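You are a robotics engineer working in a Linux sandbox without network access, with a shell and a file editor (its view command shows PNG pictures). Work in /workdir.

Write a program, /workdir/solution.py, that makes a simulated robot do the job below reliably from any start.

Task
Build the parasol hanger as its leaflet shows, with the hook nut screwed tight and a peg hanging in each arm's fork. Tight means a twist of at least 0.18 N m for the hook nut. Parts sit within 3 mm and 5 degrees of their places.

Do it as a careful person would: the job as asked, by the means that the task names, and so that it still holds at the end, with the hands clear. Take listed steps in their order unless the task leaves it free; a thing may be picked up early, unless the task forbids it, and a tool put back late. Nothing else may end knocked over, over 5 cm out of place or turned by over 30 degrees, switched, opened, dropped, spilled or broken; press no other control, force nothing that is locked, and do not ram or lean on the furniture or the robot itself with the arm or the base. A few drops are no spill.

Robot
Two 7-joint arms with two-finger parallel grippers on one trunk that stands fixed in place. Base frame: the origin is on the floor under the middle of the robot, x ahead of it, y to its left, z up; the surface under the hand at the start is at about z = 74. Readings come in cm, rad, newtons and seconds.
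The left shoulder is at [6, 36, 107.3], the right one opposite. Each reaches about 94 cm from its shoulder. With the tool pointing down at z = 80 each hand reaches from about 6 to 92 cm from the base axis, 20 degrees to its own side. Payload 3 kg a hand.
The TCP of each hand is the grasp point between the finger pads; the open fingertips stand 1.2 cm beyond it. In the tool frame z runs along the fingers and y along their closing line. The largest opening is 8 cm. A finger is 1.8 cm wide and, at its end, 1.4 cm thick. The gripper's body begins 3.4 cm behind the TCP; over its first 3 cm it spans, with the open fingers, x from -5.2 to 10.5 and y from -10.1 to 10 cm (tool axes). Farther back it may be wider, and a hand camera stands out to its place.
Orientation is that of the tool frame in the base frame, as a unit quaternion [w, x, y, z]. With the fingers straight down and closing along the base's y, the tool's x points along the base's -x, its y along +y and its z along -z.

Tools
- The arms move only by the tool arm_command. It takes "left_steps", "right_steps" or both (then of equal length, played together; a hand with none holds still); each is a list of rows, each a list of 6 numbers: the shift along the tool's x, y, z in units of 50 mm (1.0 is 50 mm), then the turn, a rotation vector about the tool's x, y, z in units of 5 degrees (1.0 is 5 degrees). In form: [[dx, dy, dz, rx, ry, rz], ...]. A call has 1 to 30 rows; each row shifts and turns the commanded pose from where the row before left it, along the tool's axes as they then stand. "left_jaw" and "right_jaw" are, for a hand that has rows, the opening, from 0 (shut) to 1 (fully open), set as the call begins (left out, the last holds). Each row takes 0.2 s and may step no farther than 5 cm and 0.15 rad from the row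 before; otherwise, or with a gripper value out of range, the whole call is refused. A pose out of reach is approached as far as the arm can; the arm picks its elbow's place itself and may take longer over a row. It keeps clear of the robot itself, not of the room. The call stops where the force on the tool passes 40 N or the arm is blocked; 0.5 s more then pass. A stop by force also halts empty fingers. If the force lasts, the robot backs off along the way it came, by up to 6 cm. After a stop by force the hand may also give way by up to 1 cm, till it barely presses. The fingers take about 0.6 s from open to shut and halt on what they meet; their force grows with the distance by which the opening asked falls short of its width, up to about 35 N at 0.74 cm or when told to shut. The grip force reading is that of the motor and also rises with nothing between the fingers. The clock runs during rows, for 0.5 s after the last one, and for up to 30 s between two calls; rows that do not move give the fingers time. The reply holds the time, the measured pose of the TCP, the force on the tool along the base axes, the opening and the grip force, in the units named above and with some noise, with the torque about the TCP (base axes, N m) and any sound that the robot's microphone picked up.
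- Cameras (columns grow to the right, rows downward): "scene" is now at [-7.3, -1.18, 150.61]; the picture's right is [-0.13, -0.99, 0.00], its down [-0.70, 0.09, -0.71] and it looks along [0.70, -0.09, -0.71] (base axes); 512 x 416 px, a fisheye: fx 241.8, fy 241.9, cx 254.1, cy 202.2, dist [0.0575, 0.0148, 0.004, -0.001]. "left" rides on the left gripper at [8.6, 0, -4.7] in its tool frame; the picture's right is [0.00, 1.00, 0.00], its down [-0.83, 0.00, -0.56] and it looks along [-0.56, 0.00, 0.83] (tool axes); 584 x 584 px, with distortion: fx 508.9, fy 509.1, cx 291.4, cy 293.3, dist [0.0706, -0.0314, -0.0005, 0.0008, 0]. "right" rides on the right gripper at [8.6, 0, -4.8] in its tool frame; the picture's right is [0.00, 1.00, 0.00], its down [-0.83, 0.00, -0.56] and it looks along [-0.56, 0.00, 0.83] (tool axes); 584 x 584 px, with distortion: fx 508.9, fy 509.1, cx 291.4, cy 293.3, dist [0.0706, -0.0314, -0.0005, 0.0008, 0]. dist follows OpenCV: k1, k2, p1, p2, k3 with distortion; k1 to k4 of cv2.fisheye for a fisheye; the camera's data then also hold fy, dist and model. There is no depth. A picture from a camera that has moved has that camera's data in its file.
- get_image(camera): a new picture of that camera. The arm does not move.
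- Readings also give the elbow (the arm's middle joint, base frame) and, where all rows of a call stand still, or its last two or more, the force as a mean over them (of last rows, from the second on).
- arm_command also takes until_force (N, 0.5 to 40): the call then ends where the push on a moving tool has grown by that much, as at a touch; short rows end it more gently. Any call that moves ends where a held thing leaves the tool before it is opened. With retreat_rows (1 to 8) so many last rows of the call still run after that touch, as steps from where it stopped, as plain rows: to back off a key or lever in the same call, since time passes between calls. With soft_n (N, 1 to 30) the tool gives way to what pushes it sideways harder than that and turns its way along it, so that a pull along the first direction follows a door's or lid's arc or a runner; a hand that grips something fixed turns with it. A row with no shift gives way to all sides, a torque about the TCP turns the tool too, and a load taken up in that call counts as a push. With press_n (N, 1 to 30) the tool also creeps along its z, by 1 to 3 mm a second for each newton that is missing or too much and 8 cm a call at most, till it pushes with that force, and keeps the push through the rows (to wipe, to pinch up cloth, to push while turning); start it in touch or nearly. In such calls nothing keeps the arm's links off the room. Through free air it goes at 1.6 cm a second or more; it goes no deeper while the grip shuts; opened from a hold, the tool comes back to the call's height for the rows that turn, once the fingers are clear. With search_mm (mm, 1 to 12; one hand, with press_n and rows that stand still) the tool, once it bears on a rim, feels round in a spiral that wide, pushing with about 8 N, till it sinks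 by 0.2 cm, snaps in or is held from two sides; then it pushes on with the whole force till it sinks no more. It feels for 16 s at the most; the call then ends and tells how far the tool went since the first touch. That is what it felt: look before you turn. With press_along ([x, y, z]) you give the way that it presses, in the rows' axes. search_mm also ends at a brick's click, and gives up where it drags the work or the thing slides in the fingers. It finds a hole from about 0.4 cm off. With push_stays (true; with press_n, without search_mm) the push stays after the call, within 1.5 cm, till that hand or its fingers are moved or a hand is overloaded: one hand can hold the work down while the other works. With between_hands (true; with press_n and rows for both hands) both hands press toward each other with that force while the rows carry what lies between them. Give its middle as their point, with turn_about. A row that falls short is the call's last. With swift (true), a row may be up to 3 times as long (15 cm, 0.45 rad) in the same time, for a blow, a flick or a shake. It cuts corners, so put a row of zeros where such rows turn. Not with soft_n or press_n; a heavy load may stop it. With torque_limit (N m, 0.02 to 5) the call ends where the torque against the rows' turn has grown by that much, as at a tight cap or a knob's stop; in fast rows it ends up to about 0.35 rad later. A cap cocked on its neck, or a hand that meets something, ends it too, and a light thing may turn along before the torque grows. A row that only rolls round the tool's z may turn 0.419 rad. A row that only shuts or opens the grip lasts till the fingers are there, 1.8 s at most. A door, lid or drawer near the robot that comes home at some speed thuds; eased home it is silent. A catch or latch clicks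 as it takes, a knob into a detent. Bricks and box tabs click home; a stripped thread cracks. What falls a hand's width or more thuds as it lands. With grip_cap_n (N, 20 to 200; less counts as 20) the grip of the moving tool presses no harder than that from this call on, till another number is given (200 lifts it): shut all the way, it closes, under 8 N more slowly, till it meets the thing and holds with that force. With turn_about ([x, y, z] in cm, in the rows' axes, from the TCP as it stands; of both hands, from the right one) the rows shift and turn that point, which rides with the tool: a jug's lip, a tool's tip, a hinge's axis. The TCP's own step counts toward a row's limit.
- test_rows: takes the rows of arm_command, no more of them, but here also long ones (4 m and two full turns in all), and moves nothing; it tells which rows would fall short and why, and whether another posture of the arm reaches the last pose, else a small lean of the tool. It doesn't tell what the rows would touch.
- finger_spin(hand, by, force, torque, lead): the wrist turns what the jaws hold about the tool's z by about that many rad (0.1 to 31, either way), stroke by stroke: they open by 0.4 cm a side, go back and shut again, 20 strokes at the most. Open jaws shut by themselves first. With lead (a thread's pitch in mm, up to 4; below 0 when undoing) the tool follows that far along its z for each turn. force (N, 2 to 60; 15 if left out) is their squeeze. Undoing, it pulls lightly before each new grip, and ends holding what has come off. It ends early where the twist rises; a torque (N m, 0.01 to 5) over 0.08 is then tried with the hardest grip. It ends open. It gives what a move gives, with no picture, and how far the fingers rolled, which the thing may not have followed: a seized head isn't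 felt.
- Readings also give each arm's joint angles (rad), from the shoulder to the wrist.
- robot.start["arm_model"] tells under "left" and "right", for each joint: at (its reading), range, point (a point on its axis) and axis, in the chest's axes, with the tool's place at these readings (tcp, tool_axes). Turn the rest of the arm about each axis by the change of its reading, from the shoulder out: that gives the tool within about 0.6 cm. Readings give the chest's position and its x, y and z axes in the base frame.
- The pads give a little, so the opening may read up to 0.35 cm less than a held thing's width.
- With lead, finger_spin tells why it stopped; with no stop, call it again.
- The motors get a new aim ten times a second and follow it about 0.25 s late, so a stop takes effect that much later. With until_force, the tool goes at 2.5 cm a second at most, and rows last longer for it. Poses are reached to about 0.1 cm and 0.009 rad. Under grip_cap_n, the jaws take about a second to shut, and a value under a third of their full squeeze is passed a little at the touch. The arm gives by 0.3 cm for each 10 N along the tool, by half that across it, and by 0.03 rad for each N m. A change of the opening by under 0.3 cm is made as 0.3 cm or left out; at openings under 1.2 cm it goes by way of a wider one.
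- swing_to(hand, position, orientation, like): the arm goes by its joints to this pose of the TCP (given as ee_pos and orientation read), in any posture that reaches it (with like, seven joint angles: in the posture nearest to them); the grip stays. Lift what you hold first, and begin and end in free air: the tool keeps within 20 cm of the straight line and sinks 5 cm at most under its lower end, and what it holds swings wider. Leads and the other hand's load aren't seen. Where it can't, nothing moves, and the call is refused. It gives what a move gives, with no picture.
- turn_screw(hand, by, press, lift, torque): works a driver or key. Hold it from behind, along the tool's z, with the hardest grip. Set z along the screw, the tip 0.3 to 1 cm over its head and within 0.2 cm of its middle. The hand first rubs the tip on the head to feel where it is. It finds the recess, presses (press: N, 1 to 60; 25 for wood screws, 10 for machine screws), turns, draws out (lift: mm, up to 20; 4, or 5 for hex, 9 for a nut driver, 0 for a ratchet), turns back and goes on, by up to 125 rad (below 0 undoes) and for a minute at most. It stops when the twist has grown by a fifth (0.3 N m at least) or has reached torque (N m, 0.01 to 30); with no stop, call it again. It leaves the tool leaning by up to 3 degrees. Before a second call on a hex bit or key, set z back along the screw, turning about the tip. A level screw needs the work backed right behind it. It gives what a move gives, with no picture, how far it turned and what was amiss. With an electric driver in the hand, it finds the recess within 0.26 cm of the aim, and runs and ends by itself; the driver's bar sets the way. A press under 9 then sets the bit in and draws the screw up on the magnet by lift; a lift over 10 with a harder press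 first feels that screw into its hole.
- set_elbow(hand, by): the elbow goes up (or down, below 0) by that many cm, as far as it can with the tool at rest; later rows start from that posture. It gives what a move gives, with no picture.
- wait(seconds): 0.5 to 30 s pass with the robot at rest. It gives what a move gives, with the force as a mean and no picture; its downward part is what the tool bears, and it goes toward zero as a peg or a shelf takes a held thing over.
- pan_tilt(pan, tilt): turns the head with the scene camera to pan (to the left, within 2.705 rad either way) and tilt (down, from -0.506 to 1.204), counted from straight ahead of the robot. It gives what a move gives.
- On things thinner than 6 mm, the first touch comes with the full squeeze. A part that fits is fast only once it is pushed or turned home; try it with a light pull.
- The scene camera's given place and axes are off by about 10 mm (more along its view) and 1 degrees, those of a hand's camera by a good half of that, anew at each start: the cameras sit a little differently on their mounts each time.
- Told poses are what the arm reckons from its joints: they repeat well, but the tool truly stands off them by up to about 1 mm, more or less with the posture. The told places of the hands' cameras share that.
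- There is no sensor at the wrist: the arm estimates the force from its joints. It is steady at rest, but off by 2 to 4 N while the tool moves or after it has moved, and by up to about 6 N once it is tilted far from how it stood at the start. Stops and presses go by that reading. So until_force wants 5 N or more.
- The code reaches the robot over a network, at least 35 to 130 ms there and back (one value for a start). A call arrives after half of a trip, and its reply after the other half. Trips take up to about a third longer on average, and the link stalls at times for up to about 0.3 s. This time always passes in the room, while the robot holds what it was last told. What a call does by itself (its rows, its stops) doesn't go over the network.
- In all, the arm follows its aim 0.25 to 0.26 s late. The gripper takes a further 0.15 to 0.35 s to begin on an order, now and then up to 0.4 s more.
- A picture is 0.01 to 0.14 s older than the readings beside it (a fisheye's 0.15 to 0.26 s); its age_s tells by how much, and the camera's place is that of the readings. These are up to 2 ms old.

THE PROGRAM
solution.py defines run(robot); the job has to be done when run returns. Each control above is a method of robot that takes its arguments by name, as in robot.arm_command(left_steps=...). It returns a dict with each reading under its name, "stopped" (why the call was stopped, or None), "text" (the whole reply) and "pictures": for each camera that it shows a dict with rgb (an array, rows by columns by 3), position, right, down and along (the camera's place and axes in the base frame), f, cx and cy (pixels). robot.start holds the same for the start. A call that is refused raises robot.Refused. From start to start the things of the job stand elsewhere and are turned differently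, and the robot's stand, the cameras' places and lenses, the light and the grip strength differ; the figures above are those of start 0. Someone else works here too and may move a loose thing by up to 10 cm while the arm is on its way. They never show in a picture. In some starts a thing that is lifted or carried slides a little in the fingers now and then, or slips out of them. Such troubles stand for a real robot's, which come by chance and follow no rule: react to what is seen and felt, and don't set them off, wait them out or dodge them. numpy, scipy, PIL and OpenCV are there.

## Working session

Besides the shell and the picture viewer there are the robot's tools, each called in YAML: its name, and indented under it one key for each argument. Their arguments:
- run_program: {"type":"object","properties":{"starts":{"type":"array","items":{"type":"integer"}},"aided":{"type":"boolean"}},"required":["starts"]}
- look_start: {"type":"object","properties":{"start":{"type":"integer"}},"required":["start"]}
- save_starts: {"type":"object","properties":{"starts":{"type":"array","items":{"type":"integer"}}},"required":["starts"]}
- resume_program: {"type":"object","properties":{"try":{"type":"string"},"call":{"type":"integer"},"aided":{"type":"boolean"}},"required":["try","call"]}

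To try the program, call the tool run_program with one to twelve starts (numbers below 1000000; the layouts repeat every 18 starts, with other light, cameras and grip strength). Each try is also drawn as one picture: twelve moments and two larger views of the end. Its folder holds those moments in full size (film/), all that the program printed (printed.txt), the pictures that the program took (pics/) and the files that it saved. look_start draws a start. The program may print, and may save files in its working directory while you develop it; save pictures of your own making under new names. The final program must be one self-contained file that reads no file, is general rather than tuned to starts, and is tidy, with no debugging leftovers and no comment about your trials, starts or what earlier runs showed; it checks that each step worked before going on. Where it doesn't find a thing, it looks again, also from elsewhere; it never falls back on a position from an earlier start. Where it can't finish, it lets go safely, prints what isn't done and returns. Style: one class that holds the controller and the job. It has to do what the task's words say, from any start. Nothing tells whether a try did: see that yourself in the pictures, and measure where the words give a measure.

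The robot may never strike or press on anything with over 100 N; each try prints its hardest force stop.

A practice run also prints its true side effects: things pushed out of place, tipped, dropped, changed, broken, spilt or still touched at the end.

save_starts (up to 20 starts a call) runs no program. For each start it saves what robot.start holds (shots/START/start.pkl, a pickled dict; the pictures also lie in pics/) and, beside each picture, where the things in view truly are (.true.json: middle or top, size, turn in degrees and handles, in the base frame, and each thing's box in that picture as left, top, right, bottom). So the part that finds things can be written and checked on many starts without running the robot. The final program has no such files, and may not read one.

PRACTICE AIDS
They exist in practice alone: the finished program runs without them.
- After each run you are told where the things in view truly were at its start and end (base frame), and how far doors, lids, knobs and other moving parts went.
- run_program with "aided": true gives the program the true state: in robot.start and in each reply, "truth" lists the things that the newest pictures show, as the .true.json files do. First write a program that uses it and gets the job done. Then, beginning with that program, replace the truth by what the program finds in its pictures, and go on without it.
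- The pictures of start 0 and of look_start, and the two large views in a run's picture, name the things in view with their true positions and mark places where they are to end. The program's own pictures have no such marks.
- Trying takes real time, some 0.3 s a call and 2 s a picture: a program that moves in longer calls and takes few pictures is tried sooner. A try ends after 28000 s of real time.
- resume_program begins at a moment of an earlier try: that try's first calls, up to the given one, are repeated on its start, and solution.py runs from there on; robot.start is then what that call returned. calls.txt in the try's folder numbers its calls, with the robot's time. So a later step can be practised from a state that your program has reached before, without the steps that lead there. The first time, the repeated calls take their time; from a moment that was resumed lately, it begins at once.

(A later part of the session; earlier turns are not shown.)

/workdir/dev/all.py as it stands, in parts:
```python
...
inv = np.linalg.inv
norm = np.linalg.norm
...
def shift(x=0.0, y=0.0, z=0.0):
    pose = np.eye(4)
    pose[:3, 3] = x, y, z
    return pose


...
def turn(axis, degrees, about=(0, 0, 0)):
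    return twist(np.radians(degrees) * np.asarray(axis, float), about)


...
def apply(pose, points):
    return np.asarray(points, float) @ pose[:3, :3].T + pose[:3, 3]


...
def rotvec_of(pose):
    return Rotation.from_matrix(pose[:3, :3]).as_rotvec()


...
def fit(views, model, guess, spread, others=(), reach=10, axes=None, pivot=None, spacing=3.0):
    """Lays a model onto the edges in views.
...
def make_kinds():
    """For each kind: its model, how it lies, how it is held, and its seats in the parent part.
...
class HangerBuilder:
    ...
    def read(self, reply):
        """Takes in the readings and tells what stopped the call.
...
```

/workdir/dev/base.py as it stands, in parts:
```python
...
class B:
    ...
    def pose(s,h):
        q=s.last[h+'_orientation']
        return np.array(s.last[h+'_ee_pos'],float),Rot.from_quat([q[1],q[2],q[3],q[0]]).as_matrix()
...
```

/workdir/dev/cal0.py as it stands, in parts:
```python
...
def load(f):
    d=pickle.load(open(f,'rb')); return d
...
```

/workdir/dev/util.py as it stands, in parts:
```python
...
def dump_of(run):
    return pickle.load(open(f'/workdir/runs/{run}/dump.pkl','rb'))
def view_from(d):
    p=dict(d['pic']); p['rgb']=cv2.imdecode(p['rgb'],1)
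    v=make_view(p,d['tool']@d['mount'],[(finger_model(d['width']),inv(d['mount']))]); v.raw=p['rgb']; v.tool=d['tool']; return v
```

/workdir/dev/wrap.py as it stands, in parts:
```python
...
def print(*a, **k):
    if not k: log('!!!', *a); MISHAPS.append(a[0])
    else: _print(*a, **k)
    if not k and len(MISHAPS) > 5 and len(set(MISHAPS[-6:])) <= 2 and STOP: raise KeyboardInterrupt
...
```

```bash
cd /workdir; cat > dev/loadtest.py <<'EOF'
"""loadtest.py RUN... : every in-hand measurement from many guesses -> v/load_RUN.pkl"""
exec(open('/workdir/dev/util.py').read())
K=make_kinds()
for run in sys.argv[1:]:
    d=dump_of(run); out=[]
    for f in d['fits']:
        if not f['held']: continue
        dv=d['views'][f['views'][0]]; v=view_from(dv); m=K[f['kind']].model; tool=v.tool
        grip=inv(f['before'])@tool; others=[(K[k].model,T) for k,T in f['others']]
        res=[]
        for dx,dz,a,reach in [(0,0,0,6),(0,0,0,14),(0,0,0,24)]+[(dx,dz,a,20) for dx,dz in((0,0),(0,.6),(.5,.2),(-.5,.2)) for a in (0,-6,6,-14,14,-24,24,-36,36)][1:]:
            g=tool@shift(dx,0,dz)@turn(Y,a)@inv(grip)
            r=fit([v],m,g,(0.3,0.07,0.3,1,6,2),others,reach,tool,grip[:3,3])
            D=inv(tool)@r.pose@grip
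            res.append((r.support,r.count,*D[:3,3],*np.degrees(rotvec_of(D)),r.pose))
        tr=[t for t in dv['truth'] or [] if f['kind'] in t['name']]
        c=apply(f['before'],m.middle); tr=min(tr,key=lambda t:norm(t['centre']-c)) if tr else None
        out.append(dict(call=f['call'],kind=f['kind'],res=res,truth=tr,before=f['before']))
    pickle.dump(out,open(f'/workdir/v/load_{run}.pkl','wb'))
EOF
export OMP_NUM_THREADS=1 OPENBLAS_NUM_THREADS=1; time (python dev/loadtest.py 015_start14 015_start7 015_start1 016_start14 & python dev/loadtest.py 015_start2 015_start10 015_start17 ; wait)
cat > dev/loadshow.py <<'EOF'
exec(open('/workdir/dev/util.py').read()); K=make_kinds(); n=0
for f in sorted(glob.glob('/workdir/v/load_*.pkl')):
    for e in pickle.load(open(f,'rb')):
        R=e['res']; m=K[e['kind']].model; n+=1
        sc=lambda r:(r[0]-.3)*np.sqrt(r[1])
        b=max(R[:3],key=sc); a=max(R,key=sc); s=max(R,key=lambda r:r[0])
        def dif(p,q): return norm(apply(p[-1],m.corners)-apply(q[-1],m.corners),axis=1).max()
        if dif(R[0],a)>.25 or dif(R[0],b)>.25 or R[0][0]<.45:
            t=e['truth']
            def show(r): return 's%.2f n%d d[%.2f %.2f] a%.0f'%(r[0],r[1],r[2],r[4],r[6])+(' E%.1f'%norm(apply(r[-1],m.middle)-t['centre']) if t else '')
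            print(f[20:-4],e['call'],e['kind'],'| narrow',show(R[0]),'| wide',show(b) if b is not R[0] else '=','| all',show(a) if a is not b else '=','| tilt',t and t.get('tilt'))
print(n)
EOF
python dev/loadshow.py
```

```text
start1 96 hub | narrow s0.19 n1293 d[0.06 -0.02] a1 E0.2 | wide = | all s0.16 n546 d[-0.56 0.19] a37 E0.2 | tilt 8
start1 159 post | narrow s0.85 n384 d[0.11 -0.06] a-0 E0.4 | wide s0.92 n374 d[0.24 -0.16] a-3 E0.2 | all s0.94 n371 d[0.26 -0.18] a-3 E0.2 | tilt 3
start1 281 arm | narrow s0.52 n34 d[0.00 -0.01] a-0 E0.2 | wide s0.52 n34 d[0.00 -0.01] a-0 E0.2 | all s0.54 n35 d[0.52 -0.05] a-2 E0.7 | tilt 1
start1 302 arm | narrow s0.61 n96 d[-0.03 -0.00] a1 E0.1 | wide s0.61 n96 d[-0.03 -0.00] a1 E0.1 | all s0.65 n80 d[-0.51 0.13] a4 E0.4 | tilt 3
start1 320 arm | narrow s0.02 n199 d[-0.05 -0.03] a-3 E13.0 | wide s0.82 n171 d[0.11 0.06] a-1 E12.9 | all s0.82 n176 d[0.11 0.06] a-1 E12.9 | tilt 4
start1 324 arm | narrow s0.05 n176 d[-0.02 0.04] a-1 E12.3 | wide s0.76 n149 d[0.10 0.02] a1 E12.3 | all s0.77 n149 d[0.10 0.02] a1 E12.3 | tilt 2
start1 331 arm | narrow s0.10 n208 d[0.06 -0.00] a-0 E12.7 | wide s0.81 n172 d[0.11 -0.07] a-1 E12.8 | all s0.81 n177 d[0.10 -0.06] a-1 E12.8 | tilt 4
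start1 335 arm | narrow s0.00 n58 d[-0.00 0.01] a-0 E12.1 | wide s0.30 n43 d[-0.05 -0.17] a-2 E12.2 | all s0.50 n34 d[0.01 -0.39] a-11 E12.2 | tilt 2
start1 342 arm | narrow s0.04 n220 d[0.09 -0.03] a3 E12.6 | wide s0.57 n174 d[-0.07 -0.36] a-7 E13.2 | all s0.92 n179 d[-0.42 0.21] a8 E12.9 | tilt 4
start1 346 arm | narrow s0.00 n68 d[-0.01 0.02] a-0 E12.0 | wide s0.35 n43 d[0.15 -0.13] a-4 E12.0 | all s0.63 n28 d[-0.37 -0.52] a-15 E12.4 | tilt 2
start1 353 arm | narrow s0.12 n191 d[-0.09 -0.06] a-3 E12.9 | wide s0.51 n172 d[-0.09 -0.16] a3 E13.0 | all s0.91 n178 d[-0.40 0.48] a17 E12.6 | tilt 4
start1 357 arm | narrow s0.05 n174 d[0.02 0.03] a-1 E12.2 | wide s0.75 n148 d[0.14 -0.03] a0 E12.3 | all s0.78 n143 d[0.15 0.00] a1 E12.2 | tilt 2
start1 405 arm | narrow s0.08 n209 d[0.05 0.08] a0 E0.4 | wide s0.80 n172 d[-0.01 0.16] a-2 E0.4 | all s0.81 n172 d[-0.01 0.15] a-2 E0.4 | tilt 3
start1 409 arm | narrow s0.01 n60 d[-0.02 0.07] a-1 E0.2 | wide s0.44 n49 d[0.02 -0.12] a-1 E0.5 | all s0.78 n21 d[0.32 -0.64] a-27 E2.5 | tilt 2
start1 416 arm | narrow s0.10 n197 d[-0.06 -0.06] a-3 E1.1 | wide s0.56 n168 d[0.15 -0.30] a-7 E1.6 | all s0.93 n174 d[-0.25 0.21] a9 E0.3 | tilt 7
start1 420 arm | narrow s0.01 n66 d[0.01 0.01] a-0 E0.2 | wide s0.45 n51 d[-0.04 -0.12] a-2 E0.4 | all s0.69 n25 d[0.31 -0.69] a-27 E2.5 | tilt 2
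start1 427 arm | narrow s0.12 n208 d[-0.02 0.03] a-1 E1.4 | wide s0.94 n172 d[0.10 0.38] a16 E0.3 | all s0.94 n176 d[0.09 0.39] a16 E0.3 | tilt 14
start1 431 arm | narrow s0.01 n73 d[0.00 0.04] a-0 E0.1 | wide s0.31 n50 d[0.07 -0.13] a-2 E0.4 | all s0.66 n18 d[0.79 -0.44] a-30 E2.4 | tilt 3
start1 438 arm | narrow s0.12 n193 d[-0.06 -0.03] a-0 E1.5 | wide s0.57 n171 d[-0.00 -0.15] a2 E1.6 | all s0.94 n171 d[-0.39 0.47] a17 E0.2 | tilt 15
start1 442 arm | narrow s0.00 n65 d[-0.01 0.02] a-0 E0.1 | wide s0.27 n47 d[0.01 -0.11] a-2 E0.4 | all s0.55 n23 d[0.76 -0.47] a-30 E2.5 | tilt 3
start1 449 arm | narrow s0.40 n168 d[-0.03 -0.16] a-0 E1.6 | wide s0.51 n163 d[-0.06 -0.32] a-2 E1.9 | all s0.86 n175 d[-0.56 0.39] a17 E0.2 | tilt 18
start1 468 arm | narrow s0.09 n204 d[-0.02 0.07] a-0 E0.2 | wide s0.81 n178 d[0.06 -0.05] a-1 E0.4 | all s0.81 n178 d[0.05 -0.04] a-1 E0.3 | tilt 3
start1 472 arm | narrow s0.00 n83 d[-0.01 -0.02] a0 E0.2 | wide s0.31 n48 d[0.08 -0.11] a-3 E0.5 | all s0.58 n22 d[0.61 -0.31] a-20 E1.8 | tilt 2
start1 479 arm | narrow s0.11 n217 d[-0.03 0.03] a0 E1.6 | wide s0.47 n170 d[0.03 -0.35] a-0 E2.0 | all s0.93 n177 d[-0.40 0.44] a19 E0.2 | tilt 17
start1 483 arm | narrow s0.00 n59 d[0.01 -0.01] a-0 E0.2 | wide s0.28 n42 d[-0.07 -0.13] a-2 E0.4 | all s0.46 n27 d[0.52 -0.24] a-11 E1.1 | tilt 3
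start1 490 arm | narrow s0.11 n233 d[-0.09 0.18] a2 E1.3 | wide s0.54 n174 d[-0.10 -0.20] a2 E1.6 | all s0.94 n170 d[-0.41 0.47] a18 E0.2 | tilt 16
start1 494 arm | narrow s0.00 n65 d[0.00 -0.00] a-0 E0.2 | wide s0.26 n50 d[0.09 -0.15] a-3 E0.5 | all s0.44 n38 d[-0.85 0.35] a12 E1.1 | tilt 3
start1 501 arm | narrow s0.12 n230 d[-0.06 0.16] a1 E1.4 | wide s0.51 n173 d[-0.02 -0.26] a0 E1.8 | all s0.93 n176 d[-0.39 0.48] a18 E0.3 | tilt 16
start1 505 arm | narrow s0.00 n61 d[-0.00 -0.02] a0 E0.1 | wide s0.28 n45 d[0.06 -0.15] a-3 E0.5 | all s0.45 n28 d[0.51 -0.23] a-12 E1.1 | tilt 3
start1 512 arm | narrow s0.35 n174 d[-0.00 -0.25] a-2 E1.9 | wide s0.46 n143 d[0.35 -0.54] a-16 E3.0 | all s0.94 n175 d[-0.51 0.42] a18 E0.3 | tilt 18
start1 531 arm | narrow s0.80 n180 d[0.05 0.07] a0 E0.3 | wide s0.93 n183 d[0.08 0.02] a-1 E0.3 | all s0.93 n184 d[0.08 0.02] a-1 E0.3 | tilt 3
start1 535 arm | narrow s0.26 n62 d[0.34 -0.18] a3 E0.5 | wide s0.55 n42 d[0.24 0.03] a1 E0.4 | all s0.66 n37 d[0.57 -0.01] a-1 E0.7 | tilt 2
start1 542 arm | narrow s0.43 n185 d[0.04 -0.18] a-4 E0.8 | wide s0.46 n177 d[-0.08 -0.32] a-10 E1.0 | all s0.94 n184 d[-0.41 -0.09] a0 E0.3 | tilt 2
start1 546 arm | narrow s0.11 n72 d[0.06 -0.09] a2 E0.3 | wide s0.75 n30 d[-0.03 0.06] a2 E0.1 | all = | tilt 2
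start1 557 arm | narrow s0.76 n35 d[-0.09 0.00] a-3 E0.3 | wide = | all s0.80 n34 d[-0.03 0.10] a-1 E0.1 | tilt 2
start1 577 arm | narrow s0.50 n46 d[0.04 -0.00] a0 E0.2 | wide s0.55 n48 d[0.07 -0.02] a0 E0.2 | all s0.88 n23 d[0.58 -0.15] a-9 E1.0 | tilt 2
start1 595 arm | narrow s0.08 n205 d[-0.08 0.02] a-0 E0.2 | wide s0.80 n179 d[-0.03 -0.07] a-1 E0.4 | all = | tilt 3
start1 599 arm | narrow s0.00 n58 d[0.01 -0.00] a0 E0.2 | wide s0.36 n42 d[0.09 -0.13] a-3 E0.5 | all s0.60 n27 d[0.02 -0.35] a-12 E1.2 | tilt 1
start1 606 arm | narrow s0.12 n213 d[0.13 -0.03] a3 E0.9 | wide s0.56 n172 d[-0.05 -0.33] a-7 E1.5 | all s0.93 n176 d[-0.36 0.23] a8 E0.3 | tilt 8
start1 610 arm | narrow s0.04 n173 d[0.03 0.00] a-1 E0.2 | wide s0.71 n144 d[0.13 -0.03] a1 E0.3 | all s0.71 n146 d[0.12 -0.04] a0 E0.4 | tilt 1
start1 617 arm | narrow s0.10 n207 d[0.06 -0.01] a-0 E0.2 | wide s0.84 n179 d[0.10 -0.08] a-0 E0.4 | all s0.84 n179 d[0.10 -0.07] a-0 E0.4 | tilt 1
start1 621 arm | narrow s0.00 n84 d[-0.02 -0.04] a1 E0.2 | wide s0.44 n40 d[0.14 -0.12] a-4 E0.6 | all s0.76 n24 d[0.10 -0.50] a-19 E1.8 | tilt 0
start1 628 arm | narrow s0.11 n223 d[-0.05 0.01] a-0 E1.6 | wide s0.47 n168 d[-0.03 -0.30] a-1 E1.9 | all s0.92 n173 d[-0.43 0.50] a19 E0.2 | tilt 18
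start1 632 arm | narrow s0.00 n76 d[0.02 0.01] a-1 E0.2 | wide s0.33 n46 d[0.05 -0.17] a-2 E0.4 | all s0.62 n26 d[0.53 -0.27] a-12 E1.1 | tilt 1
start1 638 arm | narrow s0.23 n186 d[0.09 -0.06] a3 E1.5 | wide s0.23 n184 d[0.10 -0.04] a4 E1.5 | all s0.54 n175 d[-0.43 0.54] a20 E0.2 | tilt 18
start1 658 arm | narrow s0.08 n210 d[0.06 0.05] a2 E0.3 | wide s0.88 n178 d[0.04 0.03] a-1 E0.3 | all = | tilt 2
start10 203 post | narrow s0.84 n372 d[0.18 -0.03] a-1 E0.4 | wide = | all s0.92 n317 d[0.35 -0.16] a-4 E0.2 | tilt 4
start10 210 post | narrow s0.86 n342 d[0.13 -0.01] a-0 E0.4 | wide s0.94 n317 d[0.28 -0.12] a-3 E0.2 | all s0.94 n318 d[0.28 -0.12] a-3 E0.2 | tilt 4
start10 225 post | narrow s0.86 n351 d[0.14 0.01] a-0 E0.4 | wide = | all s0.92 n331 d[0.31 -0.11] a-4 E0.2 | tilt 4
start10 232 post | narrow s0.87 n362 d[0.15 0.02] a-0 E0.4 | wide s0.94 n336 d[0.28 -0.08] a-3 E0.2 | all s0.94 n338 d[0.28 -0.08] a-3 E0.2 | tilt 3
start10 329 arm | narrow s0.71 n78 d[0.08 0.05] a1 E0.2 | wide = | all s0.71 n78 d[0.07 0.17] a3 E0.3 | tilt 3
start10 346 arm | narrow s0.14 n202 d[-0.08 0.06] a1 E2.7 | wide s0.15 n201 d[0.11 0.06] a-2 E2.8 | all s0.78 n124 d[-0.38 1.11] a34 E0.2 | tilt 32
start10 350 arm | narrow s0.06 n16 d[-0.01 -0.02] a0 E2.1 | wide s0.33 n12 d[-0.06 -0.04] a1 E2.1 | all s0.88 n18 d[-0.04 0.65] a25 E0.1 | tilt 27
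start14 316 arm | narrow s0.51 n52 d[-0.01 0.01] a-2 E0.2 | wide s0.52 n51 d[-0.07 0.01] a-2 E0.2 | all s0.74 n35 d[-0.69 0.24] a3 E0.6 | tilt 1
start14 323 arm | narrow s0.41 n161 d[0.27 0.11] a6 E0.4 | wide s0.57 n162 d[0.43 0.23] a11 E0.7 | all s0.84 n171 d[0.61 0.03] a2 E0.0 | tilt 2
start14 327 arm | narrow s0.53 n46 d[-0.09 -0.01] a-2 E0.3 | wide = | all s0.72 n45 d[0.08 -0.37] a-16 E1.4 | tilt 0
start14 334 arm | narrow s0.76 n175 d[0.01 0.05] a5 E0.4 | wide s0.86 n173 d[-0.04 0.17] a7 E0.1 | all = | tilt 8
start14 338 arm | narrow s0.51 n53 d[-0.12 0.02] a-1 E0.2 | wide = | all s0.71 n48 d[0.22 -0.57] a-24 E2.0 | tilt 0
start14 345 arm | narrow s0.54 n176 d[0.20 -0.13] a-0 E1.5 | wide s0.55 n177 d[0.19 -0.13] a-0 E1.5 | all s0.84 n172 d[-0.06 0.42] a15 E0.1 | tilt 16
start14 349 arm | narrow s0.47 n51 d[-0.08 0.02] a0 E0.1 | wide = | all s0.64 n38 d[0.56 -0.19] a-9 E0.9 | tilt 0
start14 355 arm | narrow s0.49 n179 d[-0.29 -0.12] a-3 E0.9 | wide s0.51 n179 d[-0.28 -0.14] a-3 E0.9 | all s0.91 n174 d[-0.56 0.26] a7 E0.1 | tilt 8
start14 377 arm | narrow s0.59 n71 d[-0.08 0.05] a0 E0.1 | wide s0.59 n71 d[-0.08 0.05] a0 E0.1 | all s0.69 n55 d[0.11 -0.27] a-10 E1.0 | tilt 1
start14 384 arm | narrow s0.72 n177 d[0.04 0.20] a8 E0.6 | wide s0.86 n173 d[-0.04 0.41] a13 E0.1 | all = | tilt 14
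start14 388 arm | narrow s0.59 n68 d[-0.10 0.02] a-1 E0.1 | wide s0.59 n68 d[-0.10 0.02] a-1 E0.1 | all s0.81 n50 d[0.56 -0.15] a-8 E0.8 | tilt 1
start14 409 arm | narrow s0.51 n86 d[-0.10 0.05] a0 E0.0 | wide s0.51 n86 d[-0.10 0.04] a0 E0.1 | all s0.67 n53 d[0.28 -0.61] a-22 E1.9 | tilt 3
start14 416 arm | narrow s0.75 n169 d[0.12 0.13] a7 E0.7 | wide s0.92 n167 d[-0.01 0.38] a13 E0.1 | all s0.92 n169 d[-0.01 0.39] a13 E0.1 | tilt 14
start14 420 arm | narrow s0.00 n102 d[-0.08 0.07] a-1 E0.1 | wide s0.60 n65 d[0.08 0.04] a-1 E0.2 | all s0.64 n59 d[0.04 -0.34] a-10 E1.0 | tilt 3
start14 463 arm | narrow s0.60 n95 d[-0.01 0.05] a1 E0.1 | wide s0.60 n95 d[-0.01 0.05] a1 E0.1 | all s0.62 n93 d[-0.04 -0.06] a-1 E0.3 | tilt 1
start14 507 arm | narrow s0.62 n76 d[-0.05 -0.02] a-0 E0.1 | wide s0.63 n77 d[-0.05 -0.02] a-0 E0.1 | all s0.71 n63 d[0.50 0.01] a0 E0.6 | tilt 2
start14 514 arm | narrow s0.74 n167 d[0.22 0.08] a3 E0.2 | wide s0.91 n165 d[0.30 -0.06] a-1 E0.2 | all s0.92 n165 d[0.30 -0.06] a-1 E0.2 | tilt 2
start14 518 arm | narrow s0.70 n80 d[-0.10 0.06] a1 E0.0 | wide s0.69 n84 d[-0.10 0.07] a1 E0.1 | all s0.71 n85 d[-0.10 -0.00] a-0 E0.1 | tilt 2
start14 540 arm | narrow s0.08 n62 d[0.03 -0.01] a0 E0.1 | wide s0.11 n58 d[0.02 -0.04] a-1 E0.1 | all s0.00 n0 d[0.50 0.20] a-24 E1.2 | tilt 1
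start14 563 arm | narrow s0.04 n95 d[0.06 -0.09] a2 E0.2 | wide s0.72 n61 d[0.00 0.08] a-0 E0.1 | all s0.73 n63 d[0.04 -0.31] a-10 E1.0 | tilt 1
start17 79 disc | narrow s0.45 n249 d[-0.02 -0.11] a-2 E0.1 | wide = | all s0.50 n249 d[0.01 -0.10] a0 E0.1 | tilt 1
start17 96 arm | narrow s0.42 n242 d[0.27 -0.12] a1 E0.7 | wide s0.86 n247 d[-0.08 0.06] a-1 E0.2 | all s0.87 n292 d[-0.05 0.05] a-1 E0.2 | tilt 1
start17 133 nut | narrow s0.27 n487 d[0.07 0.01] a-1 E0.1 | wide s0.37 n469 d[0.20 -0.21] a-3 E0.2 | all = | tilt 97
start17 196 post | narrow s0.65 n385 d[0.00 -0.02] a0 E0.2 | wide s0.73 n384 d[0.08 -0.08] a-1 E0.1 | all s0.82 n369 d[0.25 -0.21] a-4 E0.2 | tilt 4
start17 200 post | narrow s0.70 n381 d[-0.02 -0.01] a0 E0.2 | wide s0.70 n381 d[-0.02 -0.01] a0 E0.2 | all s0.78 n373 d[0.15 -0.14] a-3 E0.2 | tilt 3
start17 207 post | narrow s0.70 n383 d[-0.02 -0.00] a0 E0.2 | wide s0.82 n375 d[0.17 -0.15] a-3 E0.2 | all s0.82 n375 d[0.16 -0.15] a-3 E0.2 | tilt 3
start17 228 hub | narrow s0.35 n874 d[-0.13 0.11] a0 E0.2 | wide s0.67 n872 d[0.05 -0.02] a-0 E0.2 | all = | tilt 0
start17 232 hub | narrow s0.43 n881 d[-0.12 0.06] a0 E0.1 | wide s0.67 n871 d[-0.03 0.02] a0 E0.2 | all s0.67 n871 d[-0.03 0.02] a0 E0.2 | tilt 0
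start17 260 arm | narrow s0.44 n180 d[-0.05 -0.06] a-6 E0.1 | wide = | all s0.56 n179 d[-0.01 -0.14] a-7 E0.2 | tilt 7
start17 264 arm | narrow s0.00 n0 d[0.00 -0.00] a0 E0.2 | wide = | all s0.68 n11 d[0.03 0.20] a11 E0.7 | tilt 1
start17 271 arm | narrow s0.44 n179 d[-0.06 -0.10] a-6 E0.1 | wide s0.55 n179 d[-0.02 -0.19] a-8 E0.3 | all s0.56 n179 d[-0.02 -0.18] a-8 E0.3 | tilt 7
start17 275 arm | narrow s0.00 n0 d[-0.00 -0.00] a0 E0.2 | wide = | all s0.60 n9 d[0.03 0.23] a11 E0.8 | tilt 1
start17 282 arm | narrow s0.18 n181 d[0.35 -0.21] a0 E0.2 | wide s0.22 n176 d[0.41 -0.18] a-2 E0.1 | all s0.42 n179 d[0.52 -0.11] a-7 E0.3 | tilt 6
start17 286 arm | narrow s0.00 n0 d[0.00 0.00] a0 E0.2 | wide = | all = | tilt 1
start17 306 arm | narrow s0.18 n59 d[0.00 -0.05] a0 E0.3 | wide s0.28 n59 d[0.19 -0.09] a-1 E0.5 | all s0.41 n41 d[0.59 -0.21] a-9 E1.1 | tilt 3
start17 313 arm | narrow s0.22 n191 d[-0.27 0.23] a0 E1.3 | wide s0.37 n159 d[0.35 -0.66] a-19 E3.2 | all s0.91 n185 d[-0.54 0.46] a16 E0.4 | tilt 15
start17 317 arm | narrow s0.06 n72 d[-0.04 0.00] a0 E0.2 | wide s0.44 n74 d[0.16 0.03] a3 E0.3 | all = | tilt 3
start17 360 arm | narrow s0.00 n0 d[-0.00 0.00] a0 E0.3 | wide = | all s0.59 n21 d[-0.48 0.34] a10 E0.6 | tilt 1
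start17 367 arm | narrow s0.68 n183 d[-0.03 -0.08] a-5 E0.1 | wide s0.75 n182 d[-0.00 -0.13] a-7 E0.2 | all s0.75 n182 d[-0.00 -0.13] a-6 E0.2 | tilt 6
start17 378 arm | narrow s0.32 n164 d[-0.09 0.36] a5 E1.0 | wide s0.33 n165 d[-0.10 0.38] a5 E1.1 | all s0.64 n182 d[0.08 -0.19] a-8 E0.3 | tilt 8
start17 382 arm | narrow s0.00 n0 d[0.00 0.00] a0 E0.2 | wide = | all s0.73 n13 d[-0.48 0.33] a11 E0.7 | tilt 1
start17 389 arm | narrow s0.29 n162 d[-0.15 0.45] a5 E1.1 | wide = | all s0.59 n181 d[0.01 -0.13] a-8 E0.2 | tilt 7
start17 393 arm | narrow s0.00 n0 d[0.00 -0.00] a0 E0.2 | wide = | all s0.66 n14 d[-0.48 0.27] a10 E0.6 | tilt 1
start17 400 arm | narrow s0.52 n202 d[-0.06 0.06] a-2 E0.3 | wide = | all s0.69 n182 d[0.02 -0.14] a-7 E0.3 | tilt 7
start17 431 arm | narrow s0.32 n247 d[0.13 -0.03] a2 E0.9 | wide s0.37 n201 d[-0.26 -0.40] a-7 E1.4 | all s0.75 n217 d[-0.48 0.15] a8 E0.2 | tilt 9
start17 442 arm | narrow s0.41 n189 d[-0.07 0.10] a-0 E0.6 | wide s0.49 n190 d[0.33 0.31] a9 E0.6 | all s0.67 n199 d[0.54 0.09] a0 E0.2 | tilt 1
start17 446 arm | narrow s0.38 n23 d[-0.01 -0.01] a-0 E0.3 | wide = | all s0.63 n15 d[-0.51 0.15] a6 E0.4 | tilt 1
start17 453 arm | narrow s0.43 n196 d[0.28 0.21] a8 E0.5 | wide s0.61 n213 d[0.47 0.10] a2 E0.0 | all s0.72 n213 d[0.49 0.06] a0 E0.1 | tilt 1
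start17 457 arm | narrow s0.58 n24 d[0.01 -0.06] a1 E0.2 | wide s0.61 n24 d[0.01 -0.05] a1 E0.2 | all s0.64 n25 d[0.02 -0.15] a-3 E0.5 | tilt 1
start17 480 arm | narrow s0.39 n28 d[-0.00 -0.06] a1 E0.1 | wide s0.41 n28 d[-0.01 -0.05] a0 E0.1 | all s0.66 n18 d[-0.50 0.02] a2 E0.5 | tilt 1
start17 487 arm | narrow s0.33 n221 d[-0.04 -0.14] a-3 E1.0 | wide s0.39 n188 d[-0.08 -0.34] a-8 E1.4 | all s0.77 n206 d[-0.33 0.14] a7 E0.3 | tilt 8
start17 498 arm | narrow s0.20 n235 d[0.03 0.10] a0 E0.1 | wide s0.79 n209 d[0.10 0.01] a0 E0.2 | all s0.80 n206 d[0.11 0.00] a0 E0.2 | tilt 1
start17 502 arm | narrow s0.39 n179 d[0.15 -0.18] a-1 E0.5 | wide s0.76 n168 d[0.10 0.01] a3 E0.1 | all s0.76 n168 d[0.09 0.01] a3 E0.1 | tilt 3
start17 513 arm | narrow s0.02 n15 d[0.05 0.07] a1 E0.1 | wide = | all s0.00 n0 d[-0.00 -0.00] a-6 E0.5 | tilt 2
start17 531 arm | narrow s0.07 n200 d[0.06 -0.00] a0 E0.4 | wide s0.76 n212 d[-0.05 0.13] a-1 E0.3 | all = | tilt 2
start17 535 arm | narrow s0.00 n0 d[-0.00 -0.00] a0 E0.2 | wide = | all = | tilt 2
start17 556 arm | narrow s0.43 n157 d[0.17 -0.14] a2 E0.6 | wide s0.74 n159 d[0.11 0.02] a8 E0.2 | all s0.75 n158 d[0.11 0.03] a8 E0.2 | tilt 8
start17 563 arm | narrow s0.68 n175 d[0.20 -0.00] a1 E0.3 | wide s0.76 n182 d[0.20 -0.05] a-1 E0.3 | all = | tilt 2
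start17 567 arm | narrow s0.50 n128 d[0.11 -0.11] a3 E0.3 | wide s0.58 n124 d[0.10 -0.08] a4 E0.2 | all s0.59 n130 d[0.12 -0.05] a5 E0.2 | tilt 5
start17 589 arm | narrow s0.24 n15 d[-0.02 -0.03] a1 E0.1 | wide s0.47 n8 d[-0.02 0.05] a-1 E0.1 | all = | tilt 1
start17 607 arm | narrow s0.72 n178 d[-0.10 0.16] a-0 E0.2 | wide s0.85 n179 d[-0.07 0.10] a-2 E0.3 | all s0.85 n181 d[-0.08 0.11] a-2 E0.3 | tilt 1
start17 611 arm | narrow s0.01 n27 d[-0.00 0.03] a-0 E0.2 | wide s0.75 n19 d[-0.01 -0.02] a0 E0.3 | all s0.75 n20 d[0.00 -0.13] a-4 E0.6 | tilt 0
start17 618 arm | narrow s0.38 n164 d[0.07 0.05] a2 E0.3 | wide s0.42 n162 d[0.31 0.21] a8 E0.6 | all s0.83 n181 d[0.54 -0.01] a-1 E0.3 | tilt 0
start17 622 arm | narrow s0.00 n29 d[-0.00 -0.01] a0 E0.2 | wide s0.58 n24 d[0.02 -0.05] a-0 E0.3 | all s0.74 n19 d[-0.51 0.01] a2 E0.4 | tilt 0
start2 148 disc | narrow s0.29 n307 d[0.01 -0.10] a1 E0.1 | wide s0.74 n299 d[-0.02 -0.18] a1 E0.1 | all s0.73 n305 d[-0.02 -0.18] a1 E0.1 | tilt 1
start2 207 arm | narrow s0.12 n212 d[-0.05 0.03] a1 E1.2 | wide s0.28 n173 d[-0.97 0.25] a-9 E0.0 | all s0.53 n153 d[-1.08 0.04] a-6 E0.2 | tilt 5
start2 274 arm | narrow s0.14 n115 d[-0.03 0.02] a1 E0.1 | wide s0.78 n79 d[-0.11 0.09] a0 E0.1 | all s0.78 n82 d[-0.06 0.19] a3 E0.3 | tilt 1
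start2 338 arm | narrow s0.55 n76 d[-0.01 -0.03] a-1 E0.3 | wide s0.57 n75 d[-0.13 -0.00] a-0 E0.2 | all s0.67 n60 d[0.59 -0.24] a-10 E1.1 | tilt 3
start2 345 arm | narrow s0.40 n178 d[-0.17 -0.13] a-3 E1.3 | wide s0.52 n175 d[-0.20 -0.30] a-5 E1.6 | all s0.90 n185 d[-0.46 0.33] a10 E0.2 | tilt 11
start2 349 arm | narrow s0.49 n76 d[-0.04 0.06] a-1 E0.2 | wide = | all s0.55 n63 d[0.60 -0.20] a-12 E1.3 | tilt 3
start2 356 arm | narrow s0.51 n171 d[0.37 0.25] a10 E0.7 | wide = | all s0.85 n182 d[0.53 0.04] a1 E0.2 | tilt 3
start2 360 arm | narrow s0.48 n76 d[0.01 -0.02] a-1 E0.3 | wide s0.50 n69 d[0.09 -0.02] a-1 E0.3 | all s0.66 n47 d[-0.17 -0.55] a-16 E1.7 | tilt 3
start2 367 arm | narrow s0.35 n177 d[-0.06 -0.17] a-4 E1.5 | wide s0.51 n175 d[-0.20 -0.26] a-3 E1.5 | all s0.90 n186 d[-0.46 0.36] a12 E0.2 | tilt 13
start2 371 arm | narrow s0.43 n76 d[-0.00 0.02] a-1 E0.2 | wide = | all s0.58 n50 d[-0.75 0.16] a3 E0.7 | tilt 3
start2 426 arm | narrow s0.56 n70 d[-0.04 0.03] a-1 E0.2 | wide s0.61 n68 d[-0.20 0.03] a-1 E0.2 | all s0.82 n49 d[-0.42 -0.30] a-9 E1.1 | tilt 4
start2 433 arm | narrow s0.68 n181 d[0.19 0.17] a7 E0.5 | wide s0.74 n181 d[0.14 0.30] a10 E0.3 | all = | tilt 9
start2 437 arm | narrow s0.53 n47 d[0.07 0.05] a0 E0.2 | wide = | all s0.54 n44 d[0.01 -0.03] a-3 E0.4 | tilt 3
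start2 454 arm | narrow s0.49 n174 d[-0.03 -0.02] a-0 E0.4 | wide s0.56 n173 d[-0.09 0.13] a3 E0.1 | all s0.57 n173 d[-0.10 0.13] a3 E0.1 | tilt 5
start2 477 arm | narrow s0.03 n202 d[0.02 -0.08] a-0 E0.6 | wide s0.88 n182 d[0.08 0.23] a1 E0.3 | all s0.88 n182 d[0.08 0.23] a1 E0.3 | tilt 2
start2 481 arm | narrow s0.48 n54 d[-0.07 0.02] a-2 E0.3 | wide = | all s0.70 n41 d[0.09 -0.36] a-18 E1.6 | tilt 0
start2 488 arm | narrow s0.81 n180 d[0.14 0.23] a10 E0.5 | wide s0.94 n184 d[0.09 0.35] a13 E0.3 | all s0.94 n184 d[0.09 0.35] a13 E0.3 | tilt 13
start2 492 arm | narrow s0.48 n63 d[-0.01 0.04] a-1 E0.3 | wide = | all s0.76 n41 d[0.09 -0.39] a-17 E1.6 | tilt 0
start2 503 arm | narrow s0.56 n56 d[-0.35 0.06] a-0 E0.3 | wide = | all s0.85 n39 d[-0.38 -0.43] a-13 E1.5 | tilt 0
start2 514 arm | narrow s0.44 n67 d[0.06 0.02] a-1 E0.3 | wide s0.46 n65 d[0.06 0.00] a-2 E0.4 | all s0.80 n43 d[0.10 -0.44] a-17 E1.6 | tilt 1
start2 542 arm | narrow s0.49 n74 d[-0.05 0.00] a-1 E0.3 | wide s0.52 n66 d[0.17 0.00] a-2 E0.4 | all s0.72 n42 d[0.78 -0.43] a-24 E2.2 | tilt 1
start2 549 arm | narrow s0.79 n183 d[0.10 0.26] a9 E0.5 | wide s0.93 n181 d[0.05 0.40] a13 E0.2 | all s0.93 n183 d[0.05 0.40] a13 E0.2 | tilt 13
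start2 553 arm | narrow s0.52 n63 d[-0.14 0.02] a-1 E0.3 | wide s0.61 n54 d[0.10 0.00] a-2 E0.4 | all s0.79 n35 d[0.27 -0.59] a-24 E2.2 | tilt 1
start2 564 arm | narrow s0.01 n86 d[0.01 -0.00] a-1 E0.3 | wide s0.59 n56 d[-0.07 0.04] a-1 E0.3 | all s0.78 n37 d[0.64 -0.26] a-17 E1.6 | tilt 1
start2 575 arm | narrow s0.53 n64 d[-0.12 0.04] a-1 E0.3 | wide s0.54 n64 d[-0.12 0.04] a-0 E0.2 | all s0.75 n40 d[0.64 -0.27] a-16 E1.6 | tilt 1
start2 582 arm | narrow s0.81 n181 d[-0.14 0.13] a6 E0.4 | wide s0.90 n182 d[-0.19 0.25] a8 E0.2 | all s0.90 n182 d[-0.19 0.25] a8 E0.2 | tilt 9
start2 628 arm | narrow s0.54 n51 d[-0.01 -0.01] a-1 E0.3 | wide = | all s0.68 n39 d[0.52 -0.04] a-4 E0.7 | tilt 0
start2 635 arm | narrow s0.55 n176 d[0.19 -0.12] a-1 E1.7 | wide s0.55 n176 d[0.19 -0.12] a-1 E1.7 | all s0.91 n180 d[-0.07 0.44] a15 E0.3 | tilt 15
start2 639 arm | narrow s0.46 n45 d[0.00 0.00] a-1 E0.3 | wide s0.47 n44 d[-0.01 0.01] a-1 E0.3 | all s0.73 n29 d[0.53 -0.04] a-4 E0.8 | tilt 0
start2 646 arm | narrow s0.45 n177 d[0.03 -0.15] a-3 E1.2 | wide s0.54 n173 d[0.05 -0.34] a-7 E1.6 | all s0.92 n184 d[-0.26 0.24] a8 E0.3 | tilt 8
start2 650 arm | narrow s0.45 n48 d[-0.03 0.00] a-1 E0.3 | wide s0.47 n45 d[-0.06 0.02] a-1 E0.3 | all s0.74 n28 d[0.56 -0.13] a-10 E1.1 | tilt 0
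start2 657 arm | narrow s0.32 n181 d[-0.09 -0.20] a-6 E1.3 | wide s0.54 n174 d[-0.15 -0.44] a-8 E1.6 | all s0.93 n184 d[-0.48 0.20] a7 E0.3 | tilt 7
start2 661 arm | narrow s0.49 n49 d[-0.02 -0.01] a-1 E0.3 | wide = | all s0.72 n31 d[0.56 -0.15] a-9 E1.1 | tilt 0
start2 689 arm | narrow s0.30 n34 d[-0.06 0.06] a0 E0.1 | wide s0.33 n36 d[-0.05 0.07] a1 E0.1 | all s0.53 n21 d[0.50 0.06] a1 E0.6 | tilt 0
start2 696 arm | narrow s0.48 n184 d[-0.24 -0.14] a-1 E1.1 | wide s0.61 n181 d[-0.28 -0.25] a-1 E1.2 | all s0.91 n181 d[-0.45 0.22] a9 E0.3 | tilt 9
start2 700 arm | narrow s0.03 n42 d[-0.05 -0.04] a0 E0.3 | wide s0.33 n27 d[-0.05 0.05] a-1 E0.2 | all s0.43 n21 d[-0.04 -0.05] a-5 E0.6 | tilt 0
start2 730 arm | narrow s0.49 n180 d[0.05 -0.23] a-3 E0.6 | wide s0.85 n164 d[-0.09 -0.06] a2 E0.2 | all s0.86 n164 d[-0.09 -0.06] a2 E0.2 | tilt 2
start2 734 arm | narrow s0.01 n8 d[-0.03 -0.01] a0 E0.2 | wide = | all s0.00 n0 d[0.00 0.00] a-6 E0.5 | tilt 1
start2 768 arm | narrow s0.35 n49 d[0.06 0.01] a0 E0.2 | wide s0.39 n48 d[0.02 -0.01] a1 E0.2 | all s0.80 n27 d[0.51 0.26] a-4 E0.5 | tilt 1
start2 775 arm | narrow s0.12 n212 d[-0.33 0.08] a-6 E0.8 | wide s0.54 n185 d[0.17 -1.02] a-5 E1.4 | all s0.89 n181 d[-0.12 -0.39] a10 E0.1 | tilt 10
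start2 779 arm | narrow s0.38 n52 d[0.03 0.01] a1 E0.1 | wide s0.38 n52 d[0.04 0.01] a1 E0.1 | all s0.79 n22 d[-0.02 0.42] a-5 E0.2 | tilt 0
start2 786 arm | narrow s0.30 n209 d[0.19 -0.54] a-2 E0.8 | wide s0.54 n188 d[-0.37 -0.42] a-1 E0.5 | all s0.85 n183 d[-0.57 -0.20] a5 E0.1 | tilt 5
start2 790 arm | narrow s0.20 n68 d[0.02 0.01] a-0 E0.1 | wide s0.33 n57 d[0.01 -0.03] a0 E0.1 | all s0.39 n32 d[0.47 0.05] a-2 E0.5 | tilt 0
start2 797 arm | narrow s0.22 n214 d[0.22 -0.19] a2 E0.7 | wide s0.55 n184 d[-0.36 -0.41] a-1 E0.5 | all s0.82 n183 d[-0.53 -0.24] a4 E0.1 | tilt 5
start2 801 arm | narrow s0.46 n40 d[-0.06 -0.09] a-3 E0.1 | wide = | all s0.81 n26 d[0.01 0.60] a-13 E0.3 | tilt 2
start2 808 arm | narrow s0.31 n191 d[0.10 -0.41] a-1 E0.4 | wide s0.44 n185 d[0.02 -0.71] a0 E0.6 | all s0.78 n180 d[-0.26 -0.49] a8 E0.2 | tilt 9
start2 831 arm | narrow s0.67 n78 d[-0.03 0.09] a1 E0.1 | wide = | all s0.79 n56 d[0.52 -0.20] a-9 E0.8 | tilt 0
start7 60 arm | narrow s0.38 n177 d[-0.07 -0.05] a-1 E0.2 | wide s0.38 n177 d[-0.07 -0.05] a-1 E0.2 | all s0.39 n177 d[-0.07 -0.05] a-1 E0.2 | tilt 0
start7 142 arm | narrow s0.29 n63 d[-0.06 0.05] a2 E0.1 | wide s0.82 n74 d[-0.04 0.19] a0 E0.1 | all s0.83 n74 d[-0.03 0.19] a0 E0.1 | tilt 1
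start7 163 arm | narrow s0.07 n206 d[0.15 -0.06] a4 E0.6 | wide s0.92 n137 d[-0.29 -0.07] a-4 E0.2 | all s0.92 n137 d[-0.31 -0.06] a-4 E0.2 | tilt 4
start7 214 hub | narrow s0.26 n1090 d[0.06 -0.02] a1 E0.2 | wide s0.68 n1135 d[0.12 0.08] a0 E0.2 | all s0.68 n1137 d[0.12 0.08] a0 E0.2 | tilt 0
start7 218 hub | narrow s0.26 n1110 d[-0.09 0.11] a0 E0.1 | wide s0.70 n1139 d[0.15 0.04] a0 E0.2 | all s0.70 n1141 d[0.15 0.04] a-0 E0.2 | tilt 0
start7 240 arm | narrow s0.50 n46 d[-0.14 -0.00] a-2 E0.3 | wide = | all s0.68 n36 d[0.57 0.03] a-2 E0.7 | tilt 1
start7 247 arm | narrow s0.62 n179 d[0.08 0.02] a3 E1.2 | wide = | all s0.89 n180 d[-0.08 0.45] a14 E0.2 | tilt 15
start7 251 arm | narrow s0.57 n154 d[-0.13 0.22] a4 E0.9 | wide s0.59 n158 d[-0.14 0.25] a5 E0.8 | all s0.73 n155 d[-0.23 0.56] a12 E0.2 | tilt 12
start7 263 arm | narrow s0.13 n204 d[0.03 0.02] a-1 E0.1 | wide s0.87 n180 d[0.06 -0.04] a-1 E0.2 | all = | tilt 1
start7 312 arm | narrow s0.69 n178 d[-0.08 0.04] a2 E0.4 | wide s0.85 n171 d[-0.13 0.23] a6 E0.1 | all = | tilt 6
start7 369 arm | narrow s0.66 n180 d[-0.07 -0.18] a-1 E0.5 | wide s0.86 n172 d[-0.15 0.03] a4 E0.1 | all s0.86 n170 d[-0.15 0.05] a4 E0.1 | tilt 3
start7 428 arm | narrow s0.50 n180 d[0.00 -0.17] a-1 E0.4 | wide s0.59 n178 d[-0.04 -0.06] a1 E0.2 | all s0.59 n176 d[-0.05 -0.05] a1 E0.2 | tilt 2
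start7 449 arm | narrow s0.02 n209 d[0.02 -0.04] a0 E0.3 | wide s0.87 n177 d[-0.22 0.01] a2 E0.2 | all s0.87 n177 d[-0.22 0.01] a2 E0.2 | tilt 2
start7 558 arm | narrow s0.08 n204 d[-0.09 -0.06] a-2 E0.4 | wide s0.94 n180 d[-0.10 0.03] a1 E0.2 | all = | tilt 2
start7 581 arm | narrow s0.02 n201 d[0.05 -0.00] a1 E0.4 | wide s0.92 n175 d[-0.10 -0.07] a-0 E0.3 | all s0.92 n173 d[-0.11 -0.06] a-0 E0.2 | tilt 0
start7 603 arm | narrow s0.02 n206 d[0.02 0.00] a1 E0.3 | wide s0.90 n179 d[-0.08 -0.09] a-0 E0.2 | all s0.90 n179 d[-0.09 -0.09] a-0 E0.2 | tilt 1
start7 625 arm | narrow s0.17 n195 d[-0.12 0.01] a0 E0.2 | wide s0.90 n177 d[-0.07 -0.05] a0 E0.3 | all = | tilt 1
start7 647 arm | narrow s0.09 n202 d[-0.11 -0.05] a-2 E0.6 | wide s0.93 n171 d[-0.11 0.07] a3 E0.2 | all s0.93 n170 d[-0.11 0.09] a3 E0.2 | tilt 3
start7 666 arm | narrow s0.49 n181 d[0.01 -0.14] a-3 E0.8 | wide s0.84 n172 d[-0.19 0.13] a6 E0.1 | all s0.84 n171 d[-0.19 0.14] a6 E0.1 | tilt 6
start7 670 arm | narrow s0.15 n209 d[-0.02 0.14] a0 E0.1 | wide s0.92 n169 d[0.08 -0.01] a-1 E0.2 | all s0.93 n169 d[0.07 -0.00] a-1 E0.2 | tilt 0
start7 722 arm | narrow s0.65 n177 d[-0.07 -0.06] a1 E0.3 | wide s0.85 n175 d[-0.13 0.00] a3 E0.1 | all s0.85 n175 d[-0.13 0.01] a3 E0.1 | tilt 3
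start7 726 arm | narrow s0.11 n220 d[-0.05 0.09] a0 E0.1 | wide s0.78 n175 d[0.00 0.02] a-0 E0.2 | all s0.78 n175 d[0.00 0.01] a-0 E0.2 | tilt 1
start7 803 arm | narrow s0.15 n206 d[0.01 0.07] a1 E0.1 | wide s0.91 n175 d[0.05 0.02] a0 E0.2 | all s0.92 n176 d[0.04 0.03] a1 E0.2 | tilt 1
start7 823 arm | narrow s0.24 n198 d[-0.12 0.21] a0 E0.4 | wide s0.94 n168 d[-0.10 0.11] a6 E0.3 | all s0.95 n168 d[-0.11 0.13] a6 E0.2 | tilt 7
start7 841 arm | narrow s0.52 n176 d[-0.04 0.02] a0 E0.8 | wide s0.65 n180 d[-0.12 -0.13] a1 E1.0 | all s0.88 n166 d[-0.22 0.25] a8 E0.2 | tilt 9
start7 845 arm | narrow s0.14 n211 d[-0.03 0.09] a0 E0.1 | wide s0.83 n166 d[0.01 0.02] a-0 E0.2 | all s0.83 n166 d[0.01 0.03] a-0 E0.2 | tilt 1
start7 900 arm | narrow s0.15 n194 d[-0.09 0.02] a1 E0.2 | wide s0.89 n173 d[-0.07 -0.01] a0 E0.2 | all s0.90 n173 d[-0.07 0.00] a1 E0.2 | tilt 1
start7 921 arm | narrow s0.16 n195 d[-0.09 0.06] a1 E0.2 | wide s0.89 n173 d[-0.04 -0.02] a1 E0.2 | all s0.90 n172 d[-0.05 -0.01] a1 E0.2 | tilt 1
start7 963 arm | narrow s0.07 n226 d[-0.09 -0.03] a-2 E0.5 | wide s0.90 n173 d[-0.10 0.07] a2 E0.2 | all = | tilt 3
start7 984 arm | narrow s0.08 n227 d[-0.04 -0.02] a-0 E1.0 | wide s0.94 n167 d[-0.08 0.32] a9 E0.3 | all s0.94 n167 d[-0.08 0.33] a9 E0.3 | tilt 10
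start7 1004 arm | narrow s0.09 n198 d[-0.11 -0.05] a-2 E0.6 | wide s0.93 n171 d[-0.11 0.08] a3 E0.3 | all = | tilt 4
start7 1024 arm | narrow s0.07 n237 d[-0.07 -0.01] a-1 E0.5 | wide s0.93 n174 d[-0.06 0.09] a4 E0.2 | all s0.93 n174 d[-0.06 0.09] a4 E0.2 | tilt 5
start7 1046 arm | narrow s0.13 n196 d[-0.06 0.07] a0 E0.2 | wide s0.88 n174 d[-0.03 0.03] a-0 E0.3 | all s0.88 n175 d[-0.04 0.04] a-0 E0.3 | tilt 0
start14 692 peg | narrow s0.57 n317 d[0.01 0.05] a3 E0.2 | wide s0.72 n313 d[0.02 0.04] a5 E0.2 | all = | tilt 4
start14 716 peg | narrow s0.41 n329 d[-0.06 0.07] a1 E0.2 | wide s0.68 n332 d[0.04 0.12] a1 E0.3 | all s0.68 n335 d[0.03 0.13] a1 E0.2 | tilt 0
start14 752 peg | narrow s0.49 n340 d[-0.16 0.01] a3 E0.3 | wide s0.68 n338 d[0.05 0.20] a1 E0.2 | all = | tilt 0
start14 842 peg | narrow s0.36 n276 d[0.16 -0.07] a2 E0.5 | wide s0.60 n319 d[-0.12 -0.15] a14 E0.3 | all s0.61 n318 d[-0.13 -0.14] a14 E0.3 | tilt 15
start14 855 peg | narrow s0.09 n328 d[0.05 -0.05] a0 E2.6 | wide s0.25 n396 d[-0.29 0.02] a14 E2.0 | all s0.63 n489 d[-0.68 -0.15] a46 E0.2 | tilt 48
start14 862 peg | narrow s0.13 n503 d[0.12 0.07] a-1 E0.3 | wide s0.53 n485 d[0.16 0.26] a-2 E0.2 | all s0.53 n486 d[0.15 0.26] a-2 E0.2 | tilt 2
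start14 867 peg | narrow s0.06 n481 d[0.02 0.02] a-2 E2.8 | wide s0.15 n420 d[-0.10 0.08] a-2 E2.9 | all s0.46 n492 d[-0.68 0.10] a48 E0.3 | tilt 50
start14 874 peg | narrow s0.32 n476 d[-0.02 -0.00] a3 E0.9 | wide s0.49 n486 d[-0.06 -0.15] a18 E0.3 | all s0.58 n479 d[-0.30 0.01] a20 E0.1 | tilt 19
start14 878 peg | narrow s0.21 n480 d[0.06 0.02] a-3 E0.2 | wide s0.67 n469 d[0.04 0.02] a-0 E0.1 | all s0.69 n468 d[0.01 0.12] a1 E0.2 | tilt 2
330
real	5m58.522s
user	11m21.812s
sys	0m0.888s
```

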